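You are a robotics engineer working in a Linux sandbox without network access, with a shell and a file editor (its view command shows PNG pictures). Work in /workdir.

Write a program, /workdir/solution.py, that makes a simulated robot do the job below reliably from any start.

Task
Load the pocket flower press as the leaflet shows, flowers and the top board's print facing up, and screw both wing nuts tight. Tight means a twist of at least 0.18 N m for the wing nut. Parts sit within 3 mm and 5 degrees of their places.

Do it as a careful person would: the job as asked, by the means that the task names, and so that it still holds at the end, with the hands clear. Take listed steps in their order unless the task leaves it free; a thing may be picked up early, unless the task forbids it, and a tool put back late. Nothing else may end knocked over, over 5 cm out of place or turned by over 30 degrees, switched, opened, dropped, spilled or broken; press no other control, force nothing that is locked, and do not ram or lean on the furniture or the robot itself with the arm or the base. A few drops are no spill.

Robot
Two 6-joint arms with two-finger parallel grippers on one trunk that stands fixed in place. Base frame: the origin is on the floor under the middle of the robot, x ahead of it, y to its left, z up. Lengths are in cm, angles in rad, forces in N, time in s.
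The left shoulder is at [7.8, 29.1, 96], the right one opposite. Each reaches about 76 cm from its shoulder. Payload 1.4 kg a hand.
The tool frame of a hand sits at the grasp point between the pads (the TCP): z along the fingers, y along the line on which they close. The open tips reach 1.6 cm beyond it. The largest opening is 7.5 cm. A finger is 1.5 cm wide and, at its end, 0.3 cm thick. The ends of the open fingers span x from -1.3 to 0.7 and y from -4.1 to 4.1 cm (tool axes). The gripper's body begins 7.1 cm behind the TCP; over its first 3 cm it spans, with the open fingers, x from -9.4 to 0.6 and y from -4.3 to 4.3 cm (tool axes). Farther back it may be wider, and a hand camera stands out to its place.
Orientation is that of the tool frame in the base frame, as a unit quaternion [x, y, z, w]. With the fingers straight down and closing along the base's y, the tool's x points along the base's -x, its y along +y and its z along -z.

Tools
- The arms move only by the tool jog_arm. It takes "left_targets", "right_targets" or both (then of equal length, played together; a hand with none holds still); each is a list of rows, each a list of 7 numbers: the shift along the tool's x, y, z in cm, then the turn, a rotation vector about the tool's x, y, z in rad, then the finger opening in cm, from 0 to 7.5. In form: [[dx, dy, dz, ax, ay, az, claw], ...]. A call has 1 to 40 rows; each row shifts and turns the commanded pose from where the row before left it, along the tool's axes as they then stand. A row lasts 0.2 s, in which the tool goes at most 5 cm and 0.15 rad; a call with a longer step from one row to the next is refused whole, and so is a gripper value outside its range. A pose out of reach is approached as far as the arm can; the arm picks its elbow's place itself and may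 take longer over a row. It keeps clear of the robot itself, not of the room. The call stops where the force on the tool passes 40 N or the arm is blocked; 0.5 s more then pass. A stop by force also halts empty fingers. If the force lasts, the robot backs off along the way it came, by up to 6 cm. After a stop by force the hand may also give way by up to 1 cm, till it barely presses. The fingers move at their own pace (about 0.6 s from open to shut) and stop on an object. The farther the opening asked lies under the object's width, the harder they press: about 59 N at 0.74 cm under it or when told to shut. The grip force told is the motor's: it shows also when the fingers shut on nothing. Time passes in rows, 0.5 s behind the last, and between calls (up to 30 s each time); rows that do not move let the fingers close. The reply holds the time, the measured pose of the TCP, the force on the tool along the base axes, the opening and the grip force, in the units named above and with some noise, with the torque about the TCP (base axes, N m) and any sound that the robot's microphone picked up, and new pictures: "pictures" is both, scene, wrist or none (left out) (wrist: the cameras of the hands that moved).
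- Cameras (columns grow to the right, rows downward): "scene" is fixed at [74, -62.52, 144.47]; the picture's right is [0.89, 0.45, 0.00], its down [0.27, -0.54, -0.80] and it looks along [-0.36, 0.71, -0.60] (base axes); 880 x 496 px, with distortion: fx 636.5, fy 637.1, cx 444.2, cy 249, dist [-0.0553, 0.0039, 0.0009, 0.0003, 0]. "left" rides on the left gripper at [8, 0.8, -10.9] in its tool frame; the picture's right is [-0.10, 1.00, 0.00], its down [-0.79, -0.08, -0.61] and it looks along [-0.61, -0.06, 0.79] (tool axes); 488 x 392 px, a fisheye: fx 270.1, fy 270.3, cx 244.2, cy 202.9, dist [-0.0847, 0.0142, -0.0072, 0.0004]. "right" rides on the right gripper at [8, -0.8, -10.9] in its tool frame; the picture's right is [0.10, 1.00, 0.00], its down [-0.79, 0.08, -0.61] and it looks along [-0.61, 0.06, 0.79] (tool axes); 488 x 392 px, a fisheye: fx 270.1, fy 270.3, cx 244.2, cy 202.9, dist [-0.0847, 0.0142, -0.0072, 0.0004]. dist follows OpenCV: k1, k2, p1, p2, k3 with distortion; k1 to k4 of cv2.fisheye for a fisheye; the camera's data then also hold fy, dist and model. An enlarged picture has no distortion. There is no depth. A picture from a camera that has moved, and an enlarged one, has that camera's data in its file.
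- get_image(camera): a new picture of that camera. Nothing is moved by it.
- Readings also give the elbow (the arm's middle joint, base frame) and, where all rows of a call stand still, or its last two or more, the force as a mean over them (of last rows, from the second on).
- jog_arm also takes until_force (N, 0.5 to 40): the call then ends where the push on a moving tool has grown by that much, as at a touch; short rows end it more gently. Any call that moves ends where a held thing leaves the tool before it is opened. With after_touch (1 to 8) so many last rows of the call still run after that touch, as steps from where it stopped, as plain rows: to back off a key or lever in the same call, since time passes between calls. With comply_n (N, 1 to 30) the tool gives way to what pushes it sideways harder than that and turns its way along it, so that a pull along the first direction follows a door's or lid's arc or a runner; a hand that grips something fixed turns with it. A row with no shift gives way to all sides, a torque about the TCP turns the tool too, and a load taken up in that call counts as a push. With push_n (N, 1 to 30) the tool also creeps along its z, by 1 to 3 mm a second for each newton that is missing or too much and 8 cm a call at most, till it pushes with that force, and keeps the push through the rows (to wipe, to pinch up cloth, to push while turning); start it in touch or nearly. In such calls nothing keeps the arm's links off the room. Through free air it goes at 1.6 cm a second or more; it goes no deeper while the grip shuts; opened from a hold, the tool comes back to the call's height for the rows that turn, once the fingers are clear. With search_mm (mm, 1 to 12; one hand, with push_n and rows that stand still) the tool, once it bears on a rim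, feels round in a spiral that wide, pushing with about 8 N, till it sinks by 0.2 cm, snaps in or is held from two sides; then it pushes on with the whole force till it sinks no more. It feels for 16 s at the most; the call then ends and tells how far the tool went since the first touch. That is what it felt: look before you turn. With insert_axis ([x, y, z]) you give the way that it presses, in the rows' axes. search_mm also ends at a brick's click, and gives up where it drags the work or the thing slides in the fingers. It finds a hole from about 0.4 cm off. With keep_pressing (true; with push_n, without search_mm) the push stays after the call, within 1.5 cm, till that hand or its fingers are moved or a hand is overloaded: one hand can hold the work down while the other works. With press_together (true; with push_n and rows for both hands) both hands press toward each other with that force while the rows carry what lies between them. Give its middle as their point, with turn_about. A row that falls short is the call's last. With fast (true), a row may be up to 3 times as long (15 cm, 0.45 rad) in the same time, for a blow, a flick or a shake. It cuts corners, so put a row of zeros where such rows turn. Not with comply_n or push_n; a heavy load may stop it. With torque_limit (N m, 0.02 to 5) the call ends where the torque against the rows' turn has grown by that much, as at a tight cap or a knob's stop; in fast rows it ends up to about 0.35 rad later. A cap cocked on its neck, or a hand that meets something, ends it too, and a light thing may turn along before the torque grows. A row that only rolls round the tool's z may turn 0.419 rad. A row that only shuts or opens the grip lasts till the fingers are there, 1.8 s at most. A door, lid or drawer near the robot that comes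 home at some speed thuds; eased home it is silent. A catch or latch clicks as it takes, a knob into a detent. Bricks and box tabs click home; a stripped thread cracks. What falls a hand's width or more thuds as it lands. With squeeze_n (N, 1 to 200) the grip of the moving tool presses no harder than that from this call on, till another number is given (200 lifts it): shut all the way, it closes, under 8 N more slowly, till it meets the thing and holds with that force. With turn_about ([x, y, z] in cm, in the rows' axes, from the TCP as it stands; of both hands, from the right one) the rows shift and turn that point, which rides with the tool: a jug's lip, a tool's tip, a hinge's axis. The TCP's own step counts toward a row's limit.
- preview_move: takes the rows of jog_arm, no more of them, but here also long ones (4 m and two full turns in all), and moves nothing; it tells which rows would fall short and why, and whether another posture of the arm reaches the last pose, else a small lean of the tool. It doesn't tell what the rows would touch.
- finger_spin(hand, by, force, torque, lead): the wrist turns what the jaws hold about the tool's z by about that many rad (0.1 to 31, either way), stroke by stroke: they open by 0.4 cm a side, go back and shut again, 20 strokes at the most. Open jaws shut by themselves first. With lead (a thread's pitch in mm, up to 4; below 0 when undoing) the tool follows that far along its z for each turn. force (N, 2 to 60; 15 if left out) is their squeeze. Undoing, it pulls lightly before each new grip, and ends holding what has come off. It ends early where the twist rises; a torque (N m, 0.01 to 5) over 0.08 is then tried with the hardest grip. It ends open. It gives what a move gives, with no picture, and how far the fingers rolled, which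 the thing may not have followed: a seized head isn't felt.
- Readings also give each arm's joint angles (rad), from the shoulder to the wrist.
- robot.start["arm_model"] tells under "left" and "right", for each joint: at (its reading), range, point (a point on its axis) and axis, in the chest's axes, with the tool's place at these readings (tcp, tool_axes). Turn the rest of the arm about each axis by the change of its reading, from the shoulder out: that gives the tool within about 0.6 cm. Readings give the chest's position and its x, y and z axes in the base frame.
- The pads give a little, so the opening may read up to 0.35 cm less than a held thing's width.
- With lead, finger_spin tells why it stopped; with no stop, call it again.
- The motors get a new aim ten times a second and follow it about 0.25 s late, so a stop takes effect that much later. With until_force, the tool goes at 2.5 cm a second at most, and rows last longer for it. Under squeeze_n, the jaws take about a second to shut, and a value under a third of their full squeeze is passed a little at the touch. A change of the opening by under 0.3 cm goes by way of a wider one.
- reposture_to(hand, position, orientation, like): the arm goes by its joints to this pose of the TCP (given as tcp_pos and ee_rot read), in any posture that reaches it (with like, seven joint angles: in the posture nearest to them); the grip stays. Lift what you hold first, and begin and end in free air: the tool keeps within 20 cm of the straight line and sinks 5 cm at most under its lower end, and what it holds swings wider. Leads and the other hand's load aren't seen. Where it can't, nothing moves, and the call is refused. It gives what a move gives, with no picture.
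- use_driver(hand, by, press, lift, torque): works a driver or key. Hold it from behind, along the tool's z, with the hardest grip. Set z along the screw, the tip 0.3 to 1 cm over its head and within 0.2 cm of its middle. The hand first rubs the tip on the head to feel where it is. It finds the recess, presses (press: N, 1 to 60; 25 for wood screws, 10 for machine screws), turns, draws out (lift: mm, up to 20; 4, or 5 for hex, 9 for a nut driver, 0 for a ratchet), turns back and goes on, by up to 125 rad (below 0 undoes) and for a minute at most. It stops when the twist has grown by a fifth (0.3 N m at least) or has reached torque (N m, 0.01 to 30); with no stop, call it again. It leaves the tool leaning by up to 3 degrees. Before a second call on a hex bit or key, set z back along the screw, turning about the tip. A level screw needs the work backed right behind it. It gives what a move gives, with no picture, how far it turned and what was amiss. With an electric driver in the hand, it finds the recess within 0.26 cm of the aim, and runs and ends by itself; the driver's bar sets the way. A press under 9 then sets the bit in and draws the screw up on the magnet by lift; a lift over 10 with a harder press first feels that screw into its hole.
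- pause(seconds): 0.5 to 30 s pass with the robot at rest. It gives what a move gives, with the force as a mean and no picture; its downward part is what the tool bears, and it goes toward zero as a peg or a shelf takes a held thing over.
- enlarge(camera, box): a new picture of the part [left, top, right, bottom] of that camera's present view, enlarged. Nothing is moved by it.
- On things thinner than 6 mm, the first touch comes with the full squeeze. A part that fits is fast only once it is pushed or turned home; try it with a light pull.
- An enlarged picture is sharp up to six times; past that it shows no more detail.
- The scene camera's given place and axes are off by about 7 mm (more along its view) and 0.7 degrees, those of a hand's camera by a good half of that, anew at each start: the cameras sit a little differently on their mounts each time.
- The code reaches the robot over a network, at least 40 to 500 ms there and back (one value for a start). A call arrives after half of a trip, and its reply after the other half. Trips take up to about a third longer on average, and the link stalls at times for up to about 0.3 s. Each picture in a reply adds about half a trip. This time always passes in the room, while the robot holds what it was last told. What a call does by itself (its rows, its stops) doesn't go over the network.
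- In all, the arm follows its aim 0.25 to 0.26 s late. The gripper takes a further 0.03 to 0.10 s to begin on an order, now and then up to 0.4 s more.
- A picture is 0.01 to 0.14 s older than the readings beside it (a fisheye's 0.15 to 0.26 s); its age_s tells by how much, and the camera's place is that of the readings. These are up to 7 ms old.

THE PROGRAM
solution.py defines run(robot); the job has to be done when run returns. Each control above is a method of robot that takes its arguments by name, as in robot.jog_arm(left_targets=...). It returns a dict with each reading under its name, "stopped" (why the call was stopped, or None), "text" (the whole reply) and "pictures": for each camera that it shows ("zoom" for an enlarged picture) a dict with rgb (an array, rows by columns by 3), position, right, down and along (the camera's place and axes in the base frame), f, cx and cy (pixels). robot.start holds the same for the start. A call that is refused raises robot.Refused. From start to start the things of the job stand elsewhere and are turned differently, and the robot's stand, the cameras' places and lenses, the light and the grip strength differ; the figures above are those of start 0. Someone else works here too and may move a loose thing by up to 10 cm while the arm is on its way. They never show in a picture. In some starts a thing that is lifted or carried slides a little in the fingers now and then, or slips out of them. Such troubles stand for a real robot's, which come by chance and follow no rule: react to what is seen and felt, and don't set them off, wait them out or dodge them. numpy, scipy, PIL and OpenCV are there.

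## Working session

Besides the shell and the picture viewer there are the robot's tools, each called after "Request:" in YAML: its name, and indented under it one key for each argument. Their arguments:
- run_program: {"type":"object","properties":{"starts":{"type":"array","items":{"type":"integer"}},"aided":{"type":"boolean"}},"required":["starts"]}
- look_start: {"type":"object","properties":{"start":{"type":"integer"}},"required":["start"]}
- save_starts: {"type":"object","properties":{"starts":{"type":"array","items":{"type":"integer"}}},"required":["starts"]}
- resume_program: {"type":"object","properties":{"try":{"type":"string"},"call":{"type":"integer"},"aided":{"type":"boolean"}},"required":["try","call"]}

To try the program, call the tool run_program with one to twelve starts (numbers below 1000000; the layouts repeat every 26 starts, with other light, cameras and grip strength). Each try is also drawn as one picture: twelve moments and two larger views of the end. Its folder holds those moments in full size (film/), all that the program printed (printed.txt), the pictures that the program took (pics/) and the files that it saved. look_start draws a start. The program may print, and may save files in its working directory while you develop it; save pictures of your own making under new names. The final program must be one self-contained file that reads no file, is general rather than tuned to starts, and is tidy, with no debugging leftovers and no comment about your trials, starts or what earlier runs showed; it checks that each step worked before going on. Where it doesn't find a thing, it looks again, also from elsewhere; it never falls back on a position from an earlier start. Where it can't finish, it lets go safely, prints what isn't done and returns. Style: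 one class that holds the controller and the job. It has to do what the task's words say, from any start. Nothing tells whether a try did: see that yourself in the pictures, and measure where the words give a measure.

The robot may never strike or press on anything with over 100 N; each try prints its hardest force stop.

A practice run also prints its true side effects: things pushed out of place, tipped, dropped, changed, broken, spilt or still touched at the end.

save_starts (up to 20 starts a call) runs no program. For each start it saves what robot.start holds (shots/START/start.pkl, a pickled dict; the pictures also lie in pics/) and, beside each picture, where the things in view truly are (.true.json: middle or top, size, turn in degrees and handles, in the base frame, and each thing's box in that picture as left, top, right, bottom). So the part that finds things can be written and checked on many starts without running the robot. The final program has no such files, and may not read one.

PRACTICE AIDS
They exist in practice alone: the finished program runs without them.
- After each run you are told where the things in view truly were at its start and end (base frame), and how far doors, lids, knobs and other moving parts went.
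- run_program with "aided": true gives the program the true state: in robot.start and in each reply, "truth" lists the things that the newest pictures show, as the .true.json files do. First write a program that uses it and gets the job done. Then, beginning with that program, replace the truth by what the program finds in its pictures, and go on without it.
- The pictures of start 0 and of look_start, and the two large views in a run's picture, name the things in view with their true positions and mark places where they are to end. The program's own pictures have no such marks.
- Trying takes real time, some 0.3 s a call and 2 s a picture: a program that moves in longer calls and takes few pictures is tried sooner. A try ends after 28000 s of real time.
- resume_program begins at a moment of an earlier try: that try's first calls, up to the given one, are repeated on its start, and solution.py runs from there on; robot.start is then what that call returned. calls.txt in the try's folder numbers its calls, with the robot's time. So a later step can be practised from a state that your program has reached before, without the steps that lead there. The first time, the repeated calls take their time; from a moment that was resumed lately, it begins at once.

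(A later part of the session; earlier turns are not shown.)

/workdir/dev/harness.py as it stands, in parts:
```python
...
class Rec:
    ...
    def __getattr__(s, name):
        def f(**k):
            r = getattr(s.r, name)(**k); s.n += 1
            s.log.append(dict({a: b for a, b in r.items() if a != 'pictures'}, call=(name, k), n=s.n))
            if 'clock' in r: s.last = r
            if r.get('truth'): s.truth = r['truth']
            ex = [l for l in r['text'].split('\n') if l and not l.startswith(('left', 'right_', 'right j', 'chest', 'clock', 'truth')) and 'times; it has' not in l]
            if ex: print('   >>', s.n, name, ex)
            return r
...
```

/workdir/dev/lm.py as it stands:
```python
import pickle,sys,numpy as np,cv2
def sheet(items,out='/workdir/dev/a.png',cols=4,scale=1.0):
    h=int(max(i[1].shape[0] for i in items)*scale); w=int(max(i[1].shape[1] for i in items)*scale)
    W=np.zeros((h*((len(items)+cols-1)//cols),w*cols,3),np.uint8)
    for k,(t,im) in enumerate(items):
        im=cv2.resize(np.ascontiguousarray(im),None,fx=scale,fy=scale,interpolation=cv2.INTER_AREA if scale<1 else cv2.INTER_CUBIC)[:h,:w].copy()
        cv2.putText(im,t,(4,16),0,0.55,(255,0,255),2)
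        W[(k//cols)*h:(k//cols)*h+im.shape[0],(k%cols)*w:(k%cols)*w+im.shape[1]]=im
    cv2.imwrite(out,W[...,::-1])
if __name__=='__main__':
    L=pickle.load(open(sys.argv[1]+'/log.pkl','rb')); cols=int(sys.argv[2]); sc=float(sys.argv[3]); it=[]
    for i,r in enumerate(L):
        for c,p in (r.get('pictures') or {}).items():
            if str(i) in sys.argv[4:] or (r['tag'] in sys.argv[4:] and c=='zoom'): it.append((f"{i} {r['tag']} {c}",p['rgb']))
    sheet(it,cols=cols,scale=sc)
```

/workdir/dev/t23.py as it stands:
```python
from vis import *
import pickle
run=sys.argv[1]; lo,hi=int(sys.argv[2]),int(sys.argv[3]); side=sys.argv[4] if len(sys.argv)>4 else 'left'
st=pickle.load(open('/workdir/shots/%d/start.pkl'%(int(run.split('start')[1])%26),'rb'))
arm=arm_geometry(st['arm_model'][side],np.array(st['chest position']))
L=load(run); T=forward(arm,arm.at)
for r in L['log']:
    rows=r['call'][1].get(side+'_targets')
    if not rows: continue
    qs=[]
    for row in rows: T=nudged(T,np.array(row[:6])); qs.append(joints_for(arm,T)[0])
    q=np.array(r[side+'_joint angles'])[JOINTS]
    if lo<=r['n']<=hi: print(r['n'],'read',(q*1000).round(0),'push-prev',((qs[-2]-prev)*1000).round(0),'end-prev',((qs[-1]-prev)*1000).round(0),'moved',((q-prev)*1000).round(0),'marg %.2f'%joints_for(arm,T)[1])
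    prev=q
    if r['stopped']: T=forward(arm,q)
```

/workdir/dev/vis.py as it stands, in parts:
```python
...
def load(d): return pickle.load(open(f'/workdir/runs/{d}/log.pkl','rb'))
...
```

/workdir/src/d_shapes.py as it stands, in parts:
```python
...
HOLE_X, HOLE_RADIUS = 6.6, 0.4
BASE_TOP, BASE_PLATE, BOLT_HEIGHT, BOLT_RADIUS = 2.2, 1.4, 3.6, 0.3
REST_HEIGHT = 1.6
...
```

Request:
run_program:
  starts: [2,12,19]
  aided: true

```text
start 2: the program ran to its end; ended at 174 s after 101 calls; force stops 0; side effects: pp vent0 is still touched; picture: runs/011_start2/film.png
truly, at the start (base frame, cm): pocket press base middle [43.1, 6.4, 78.9], turned -46.0 degrees; fern blotter middle [60.9, -2.6, 77.8], turned -42.0 degrees; vent card middle [49.5, 12.4, 77.8], turned -48.0 degrees; daisy blotter middle [35.5, 31.0, 77.8], turned -34.0 degrees; vent card middle [32.2, 2.6, 77.8], turned -46.0 degrees; top board middle [43.9, 37.9, 78.1], turned -49.0 degrees; thick washer middle [51.3, -12.6, 78.0], turned -58.0 degrees; thick washer middle [54.3, -17.3, 78.0], turned -58.0 degrees; wing nut middle [55.1, -10.2, 77.7], turned -58.0 degrees; wing nut middle [58.1, -15.0, 77.7], turned -58.0 degrees; paper cup middle [30.9, 49.4, 80.5], turned 135.0 degrees; drying rest middle [35.5, 31.0, 76.8], turned -34.0 degrees; petal card middle [44.2, 51.2, 76.1], turned 133.0 degrees; drying rest middle [43.9, 37.9, 76.8], turned -49.0 degrees; waxed sheet middle [26.9, 24.0, 76.0], turned 135.0 degrees; ruled pad middle [3.3, 56.9, 76.2], turned 138.0 degrees
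truly, at the end (base frame, cm): pocket press base middle [43.1, 6.3, 78.9], turned -46.0 degrees; fern blotter middle [43.0, 6.3, 78.4], turned -46.0 degrees; vent card middle [41.2, -5.8, 86.6], turned -32.0 degrees; daisy blotter middle [35.5, 31.0, 77.8], turned -34.0 degrees; vent card middle [32.2, 2.6, 77.8], turned -46.0 degrees; top board middle [43.9, 37.9, 78.1], turned -49.0 degrees; thick washer middle [51.3, -12.6, 78.0], turned -58.0 degrees; thick washer middle [54.3, -17.3, 78.0], turned -58.0 degrees; wing nut middle [55.1, -10.2, 77.7], turned -58.0 degrees; wing nut middle [58.1, -15.0, 77.7], turned -58.0 degrees; drying rest middle [32.2, 2.6, 76.8], turned -46.0 degrees; peg board middle [54.7, -13.8, 77.0], turned -58.0 degrees; drying rest middle [49.5, 12.4, 76.8], turned -48.0 degrees; drying rest middle [60.9, -2.6, 76.8], turned -42.0 degrees; waxed sheet middle [26.9, 24.0, 76.0], turned 135.0 degrees; press leaflet middle [71.3, 16.8, 88.4], turned -35.0 degrees
   >> 3 get_image ['taken']
CP card0 20 26 t58 take fern True p27 r0 s0 b6.3 w 5.18 [-0.02  0.17 -0.17]
50 t92   lower True [ 0.9  0.1 -0.   0.1] 0.79 [10, 4, 3, 3] worst 1.7
54 t98   on True fern q0.89 [ 1.5 -0.2 -0.   0.  -0.  -0. ] press moved [-1.1 -1.2 -0.2]
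CP card1 54 63 t115 take vent True p9 r0 s0 b2.5 w 5.15 [-0.08  0.02 -0.17]
69 t123   locate (42.89 6.09 78.20 | 0.0 -0.0 -46.6) (43.05 5.87 78.20 | 0.0 -0.0 -46.6)
71 t126   see_card True [ 0.09 -0.   -0.44  1.02  4.37  0.02] 5.15
74 t131   locate (43.05 5.87 78.20 | 0.0 -0.0 -46.6) (43.05 5.90 78.20 | 0.0 -0.0 -46.5)
76 t135   see_card True [-0.04  0.01 -0.14 -0.27  1.66  0.09] 5.15
79 t140   locate (43.05 5.90 78.20 | 0.0 -0.0 -46.5) (43.06 5.88 78.20 | 0.0 -0.0 -46.5)
84 t149   locate (43.06 5.88 78.20 | 0.0 -0.0 -46.5) (43.05 5.86 78.20 | 0.0 -0.0 -46.6)
   >> 90 get_image ['taken']
   >> 92 get_image ['taken']
94 t164   locate (43.05 5.86 78.20 | 0.0 -0.0 -46.6) (43.12 6.00 78.20 | 0.0 -0.0 -46.2)
   >> 100 get_image ['taken']
101 t172   locate (43.12 6.00 78.20 | 0.0 -0.0 -46.2) (43.10 5.94 78.20 | 0.0 -0.0 -46.5)
101 t172 UNFINISHED the vent would not go over the bolts
cpu 14 calls 101 clock 172

start 12: the program ran to its end; ended at 280 s after 130 calls; force stops 0; side effects: pp vent1 is still touched; picture: runs/011_start12/film.png
truly, at the start (base frame, cm): pocket press base middle [41.1, 4.0, 78.9], turned -47.0 degrees; fern blotter middle [65.6, -14.3, 77.8], turned -22.0 degrees; vent card middle [50.3, 8.4, 77.8], turned -43.0 degrees; daisy blotter middle [38.5, 24.4, 77.8], turned -46.0 degrees; vent card middle [35.5, -8.2, 77.8], turned -24.0 degrees; top board middle [41.6, 32.7, 78.1], turned -54.0 degrees; thick washer middle [45.2, -17.2, 78.0], turned -39.0 degrees; thick washer middle [49.6, -20.8, 78.0], turned -39.0 degrees; wing nut middle [48.0, -13.8, 77.7], turned -39.0 degrees; wing nut middle [52.3, -17.4, 77.7], turned -39.0 degrees; waxed sheet middle [26.9, 17.0, 76.0], turned 135.0 degrees; peg board middle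 [48.8, -17.3, 77.0], turned -39.0 degrees; drying rest middle [38.5, 24.4, 76.8], turned -46.0 degrees; drying rest middle [50.3, 8.4, 76.8], turned -43.0 degrees; drying rest middle [41.6, 32.7, 76.8], turned -54.0 degrees; paper cup middle [30.9, 42.3, 80.5], turned 135.0 degrees
truly, at the end (base frame, cm): pocket press base middle [41.1, 4.0, 78.9], turned -47.0 degrees; fern blotter middle [40.9, 4.0, 78.4], turned -47.0 degrees; vent card middle [50.3, 8.4, 77.8], turned -43.0 degrees; daisy blotter middle [38.5, 24.4, 77.8], turned -46.0 degrees; vent card middle [38.4, -8.1, 87.2], turned -37.0 degrees; top board middle [41.6, 32.7, 78.1], turned -54.0 degrees; thick washer middle [45.2, -17.2, 78.0], turned -39.0 degrees; thick washer middle [49.6, -20.8, 78.0], turned -39.0 degrees; wing nut middle [48.0, -13.8, 77.7], turned -39.0 degrees; wing nut middle [52.4, -17.4, 77.7], turned -39.0 degrees; drying rest middle [35.5, -8.2, 76.8], turned -24.0 degrees; peg board middle [48.8, -17.3, 77.0], turned -39.0 degrees; drying rest middle [50.3, 8.4, 76.8], turned -43.0 degrees; waxed sheet middle [26.9, 17.0, 76.0], turned 135.0 degrees; drying rest middle [65.6, -14.3, 76.8], turned -22.0 degrees; drying rest middle [38.5, 24.4, 76.8], turned -46.0 degrees
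   >> 3 get_image ['taken']
CP card0 20    >> 23 get_image ['taken']
23 t47 take fern False None w 7.49 None
   >> 25 get_image ['taken']
   >> 28 get_image ['taken']
28 t61 take fern False None w 7.49 None
   >> 30 get_image ['taken']
   >> 32 get_image ['taken']
   >> 34 get_image ['taken']
   >> 36 get_image ['taken']
   >> 38 get_image ['taken']
   >> 40 get_image ['taken']
   >> 43 get_image ['taken']
43 t104 take fern False None w 7.49 None
   >> 45 get_image ['taken']
   >> 48 get_image ['taken']
48 t118 take fern False None w 7.49 None
   >> 50 get_image ['taken']
   >> 52 get_image ['taken']
   >> 55 get_image ['taken']
55 t137 take fern False None w 7.49 None
   >> 57 get_image ['taken']
   >> 59 get_image ['taken']
65 t167 take fern True p51 r0 s0 b7.0 w 5.15 [-0.33 -0.15 -0.66]
66 t167   see_card True [ 0.12  0.03  0.17 -0.5  -1.18 -0.9 ] 5.15
71 t181   locate (41.59 3.54 78.20 | 0.0 -0.0 -47.7) (41.72 3.53 78.20 | 0.0 -0.0 -47.6)
73 t187   see_card True [ 0.04  0.    0.26 -0.   -2.2   0.02] 5.15
89 t209   lower True [ 2.1 -1.  -1.1  0.2] 0.69 [6, 3, 3, 3] worst 0.6
93 t215   on True fern q0.87 [ 1.7 -0.2 -0.6 -0.4  0.1 -0.1] press moved [-1.9 -2.6  0.4]
CP card1 93 99 t229 take vent True p9 r0 s0 b2.5 w 5.18 [ 0.01 -0.11  0.12]
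105 t238   locate (41.40 3.50 78.20 | 0.0 -0.0 -47.3) (41.51 3.51 78.20 | 0.0 -0.0 -47.3)
110 t246   locate (41.51 3.51 78.20 | 0.0 -0.0 -47.3) (41.49 3.48 78.20 | 0.0 -0.0 -47.3)
115 t254   locate (41.49 3.48 78.20 | 0.0 -0.0 -47.3) (41.51 3.53 78.20 | 0.0 -0.0 -47.3)
120 t263   locate (41.51 3.53 78.20 | 0.0 -0.0 -47.3) (41.54 3.50 78.20 | 0.0 -0.0 -47.3)
125 t271   locate (41.54 3.50 78.20 | 0.0 -0.0 -47.3) (41.52 3.54 78.20 | 0.0 -0.0 -47.2)
130 t279   locate (41.52 3.54 78.20 | 0.0 -0.0 -47.2) (41.60 3.46 78.20 | 0.0 -0.0 -47.2)
130 t279 UNFINISHED the vent would not go over the bolts
cpu 54 calls 130 clock 279

start 19: the program ran to its end; ended at 225 s after 151 calls; force stops 0; side effects: pp vent0 is still touched; picture: runs/011_start19/film.png
truly, at the start (base frame, cm): pocket press base middle [44.4, 6.8, 78.9], turned -34.0 degrees; fern blotter middle [68.8, -0.8, 77.8], turned -71.0 degrees; vent card middle [52.2, 14.9, 77.8], turned -45.0 degrees; daisy blotter middle [36.3, 33.0, 77.8], turned -50.0 degrees; vent card middle [31.2, 1.5, 77.8], turned -36.0 degrees; top board middle [44.6, 37.2, 78.1], turned -45.0 degrees; thick washer middle [48.1, -13.7, 78.0], turned -11.0 degrees; thick washer middle [53.6, -14.8, 78.0], turned -11.0 degrees; wing nut middle [49.0, -9.4, 77.7], turned -11.0 degrees; wing nut middle [53.7, -11.3, 77.7], turned -179.0 degrees; drying rest middle [31.2, 1.5, 76.8], turned -36.0 degrees; waxed sheet middle [26.9, 24.0, 76.0], turned 135.0 degrees; drying rest middle [36.3, 33.0, 76.8], turned -50.0 degrees; drying rest middle [52.2, 14.9, 76.8], turned -45.0 degrees; drying rest middle [44.6, 37.2, 76.8], turned -45.0 degrees; peg board middle [51.3, -12.1, 77.0], turned -11.0 degrees
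truly, at the end (base frame, cm): pocket press base middle [44.5, 6.7, 78.9], turned -34.0 degrees; fern blotter middle [44.4, 6.7, 78.4], turned -34.0 degrees; vent card middle [42.4, -5.7, 87.1], turned -31.0 degrees; vent card middle [31.2, 1.5, 77.8], turned -36.0 degrees; top board middle [44.6, 37.2, 78.1], turned -45.0 degrees; thick washer middle [48.1, -13.7, 78.0], turned -11.0 degrees; thick washer middle [53.6, -14.8, 78.0], turned -11.0 degrees; wing nut middle [49.0, -9.4, 77.7], turned -11.0 degrees; wing nut middle [53.7, -11.3, 77.7], turned -179.0 degrees; peg board middle [51.3, -12.1, 77.0], turned -11.0 degrees; drying rest middle [52.2, 14.9, 76.8], turned -45.0 degrees; drying rest middle [68.8, -0.8, 76.8], turned -71.0 degrees; waxed sheet middle [26.9, 24.0, 76.0], turned 135.0 degrees; press leaflet middle [74.0, 22.5, 88.4], turned -46.0 degrees; drying rest middle [44.6, 37.2, 76.8], turned -45.0 degrees
   >> 3 get_image ['taken']
CP card0 20    >> 22 get_image ['taken']
35 t71 take fern True p42 r0 s27 b6.3 w 5.45 [ 0.4  -0.29  1.09]
36 t71   see_card False [0. 0. 0. 0. 0. 0.] 5.45
41 t77   locate (43.64 6.74 78.20 | 0.0 -0.0 -34.0) (43.55 6.56 78.20 | 0.0 -0.0 -34.3)
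41 t77   on False plain q0.81 [ 1.4  0.  -6.  -0.1  0.6  0. ] press moved [ 0.2 -2.  -0.3]
   >> 43 get_image ['taken']
52 t101 take fern True p39 r0 s15 b6.3 w 5.18 [ 0.4  -0.4   0.98]
53 t101   see_card True [ 0.08  0.44  0.11  0.08 -0.51  0.46] 5.18
68 t123   lower False [1.6 1.3 0.3 0.1] 0.71 [3, 3, 3, 3] worst 2.8
87 t144   lower True [ 1.2  1.6 -0.1  0.1] 0.69 [5, 4, 3, 3] worst 1.2
91 t150   on True fern q0.85 [ 1.5 -0.2  0.7 -0.1  0.1 -0.1] press moved [-1.7  0.7  0.3]
CP card1 91 100 t166 take vent True p9 r0 s0 b2.5 w 5.16 [-0.04 -0.01 -0.  ]
   >> 107 get_image ['taken']
   >> 109 get_image ['taken']
111 t177   locate (43.44 6.71 78.20 | 0.0 -0.0 -34.1) (43.55 6.40 78.20 | 0.0 -0.0 -34.0)
   >> 117 get_image ['taken']
   >> 119 get_image ['taken']
121 t188   locate (43.55 6.40 78.20 | 0.0 -0.0 -34.0) (43.61 6.46 78.20 | 0.0 -0.0 -33.9)
   >> 127 get_image ['taken']
   >> 129 get_image ['taken']
131 t199   locate (43.61 6.46 78.20 | 0.0 -0.0 -33.9) (43.50 6.34 78.20 | 0.0 -0.0 -34.1)
136 t207   locate (43.50 6.34 78.20 | 0.0 -0.0 -34.1) (43.64 6.47 78.20 | 0.0 -0.0 -34.3)
   >> 142 get_image ['taken']
   >> 144 get_image ['taken']
146 t218   locate (43.64 6.47 78.20 | 0.0 -0.0 -34.3) (43.50 6.40 78.20 | 0.0 -0.0 -34.0)
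151 t225   locate (43.50 6.40 78.20 | 0.0 -0.0 -34.0) (43.70 6.65 78.20 | 0.0 -0.0 -34.1)
151 t225 UNFINISHED the vent would not go over the bolts
cpu 27 calls 151 clock 225
```

```bash
cd /workdir/dev; sed -i "s/and 'times; it has' not in l\]/and 'times; it has' not in l and l != 'taken']/" harness.py; python fits.py 011_start2 4 0.85 50-76; cp a.png b.png; python fits.py 011_start12 4 0.85 21-28 66-73 
```

```text
(no output)
```

View /workdir/dev/b.png

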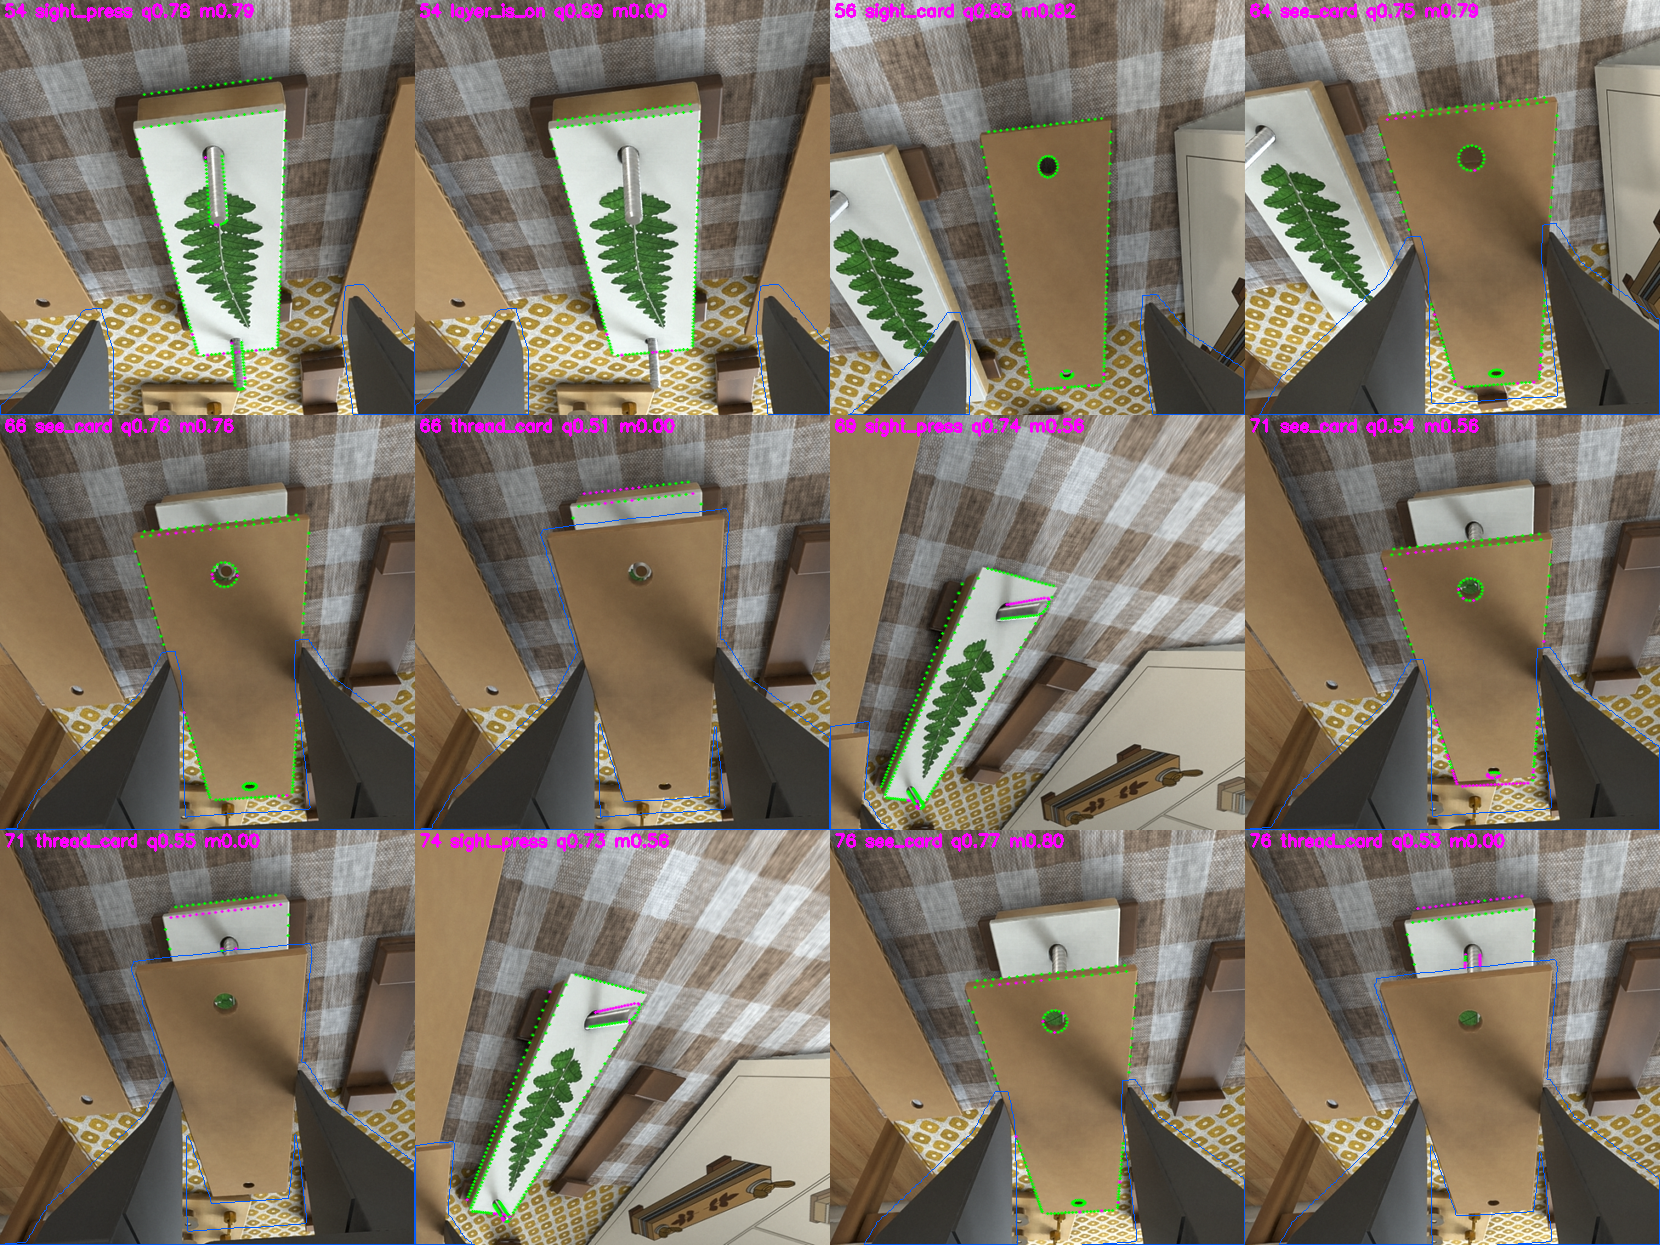

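View /workdir/dev/a.png

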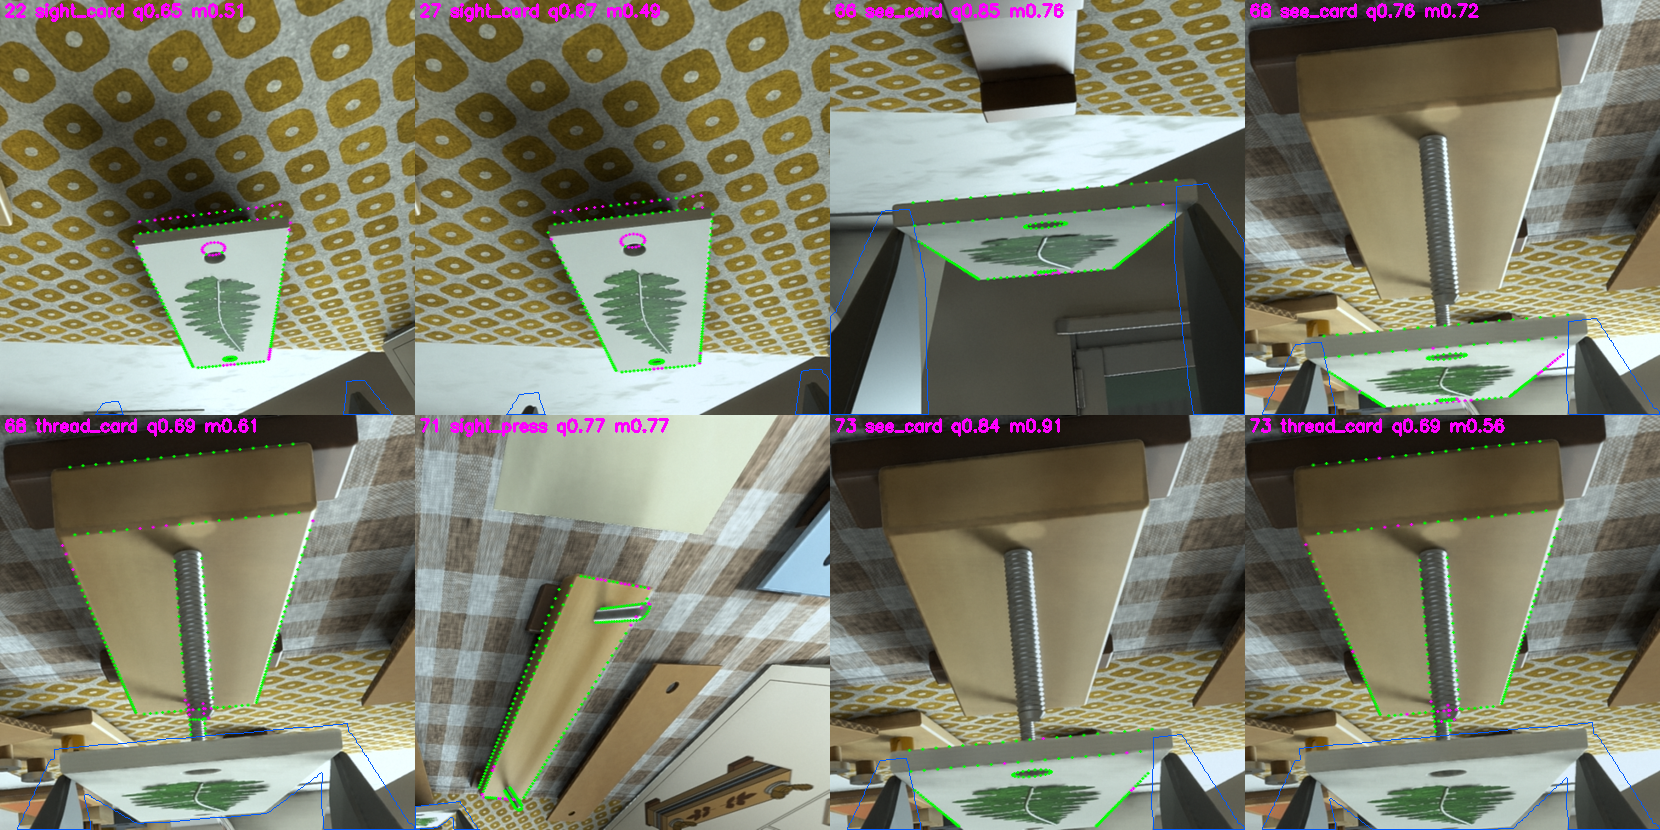

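```bash
cd /workdir/dev; sed -i 's/= 2.2, 1.4, 3.6, 0.3/= 2.2, 1.2, 3.6, 0.3/' ../src/d_shapes.py; python t23.py 011_start19 23 35 | cut -c1-200;  python - <<'E'
from vis import *
L=load('011_start19')
for n,k,r,e0,e in L['settles'][:4]: print(n,k,r,e0*[1,1,1,57,57,57],e*[1,1,1,57,57,57])
E
python fits.py 011_start19 4 0.85 21-55
```

```text
23 read [ 353. 1189.  604.  677. 1321. -271.] push-prev [ -205.  1082. -1123.  -304.  -265.  -341.] end-prev [ -205.  1096. -1133.  -298.  -265.  -341.] moved [ -200.  1083. -1092.  -318.  -257.  -336
25 read [ 335. 1262.  607.  539. 1288. -276.] push-prev [ -22.  122.  -71. -108.  -43.  -12.] end-prev [ -17.  108.  -61. -102.  -35.   -5.] moved [ -18.   73.    3. -138.  -33.   -5.] marg 0.06
26 read [ 335. 1276.  609.  529. 1293. -283.] push-prev [  0.  20.   0. -17.  16. -11.] end-prev [  0.   6.   0. -11.   8.  -4.] moved [  0.  14.   2. -10.   5.  -7.] marg 0.10
27 read [ 335. 1269.  613.  529. 1293. -281.] push-prev [ -0. -23. -14.   0.   8.  10.] end-prev [ -0. -14.  -4.   0.   0.   4.] moved [ 0. -7.  4.  0.  0.  2.] marg 0.10
28 read [ 335. 1316.  583.  508. 1290. -274.] push-prev [  2.  58. -33. -23. -15.  11.] end-prev [  1.  44. -23. -17.  -7.   5.] moved [  0.  47. -30. -21.  -3.   7.] marg 0.09
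29 read [ 335. 1318.  590.  510. 1290. -284.] push-prev [  0.  -1.  -0.  17.  -0. -15.] end-prev [ 0. -1. -0. 11. -0. -8.] moved [  0.   2.   7.   2.   0. -10.] marg 0.09
30 read [ 335. 1321.  586.  524. 1290. -281.] push-prev [  0. -19.  -1.  18.  -0.   9.] end-prev [ 0. -5. -1. 10. -0.  3.] moved [ 0.  3. -4. 14.  0.  3.] marg 0.09
31 read [ 335. 1314.  565.  518. 1290. -284.] push-prev [ -0. -31.   0. -16.  -0.  -7.] end-prev [ -0. -13.   0. -11.  -0.  -1.] moved [  0.  -7. -21.  -6.   0.  -3.] marg 0.09
32 read [ 335. 1328.  557.  546. 1292. -279.] push-prev [ 0. 16. 39.  7. 10.  9.] end-prev [ 0. -2. 29.  2.  2.  5.] moved [ 0. 14. -8. 28.  2.  5.] marg 0.09
33 read [ 372. 1189.  874.  360. 1307. -248.] push-prev [  42. -156.  318. -187.   20.   35.] end-prev [  42. -157.  320. -188.   20.   36.] moved [  37. -139.  317. -186.   15.   31.] marg 0.36
34 read [ 372. 1189.  874.  360. 1307. -248.] push-prev [  5. -18.   3.  -2.   5.   5.] end-prev [  5. -18.   3.  -2.   5.   5.] moved [0. 0. 0. 0. 0. 0.] marg 0.36
35 read [ 372. 1110.  782.  527. 1309. -248.] push-prev [   5.  -96. -122.  183.    5.    5.] end-prev [   5.  -82. -112.  177.    5.    5.] moved [  0. -79. -92. 167.   2.   0.] marg 0.24
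25 2 True [ 0.21  0.08 -0.25  0.05  0.38  0.06] [ 0.14 -0.07  0.27 -0.34  0.49  0.04]
28 4 True [-0.17  0.12 -0.16  0.06  0.46 -0.13] [ 0.2  -0.06  0.13 -0.64 -0.76  0.  ]
46 2 True [ 0.15  0.09  0.54 -0.22 -0.3  -0.1 ] [ 0.15 -0.08  0.22 -0.5   0.44 -0.16]
49 0 True [ 0.01  0.12 -0.1  -0.08  0.44  0.06] [ 0.01  0.12 -0.1  -0.08  0.44  0.06]
```

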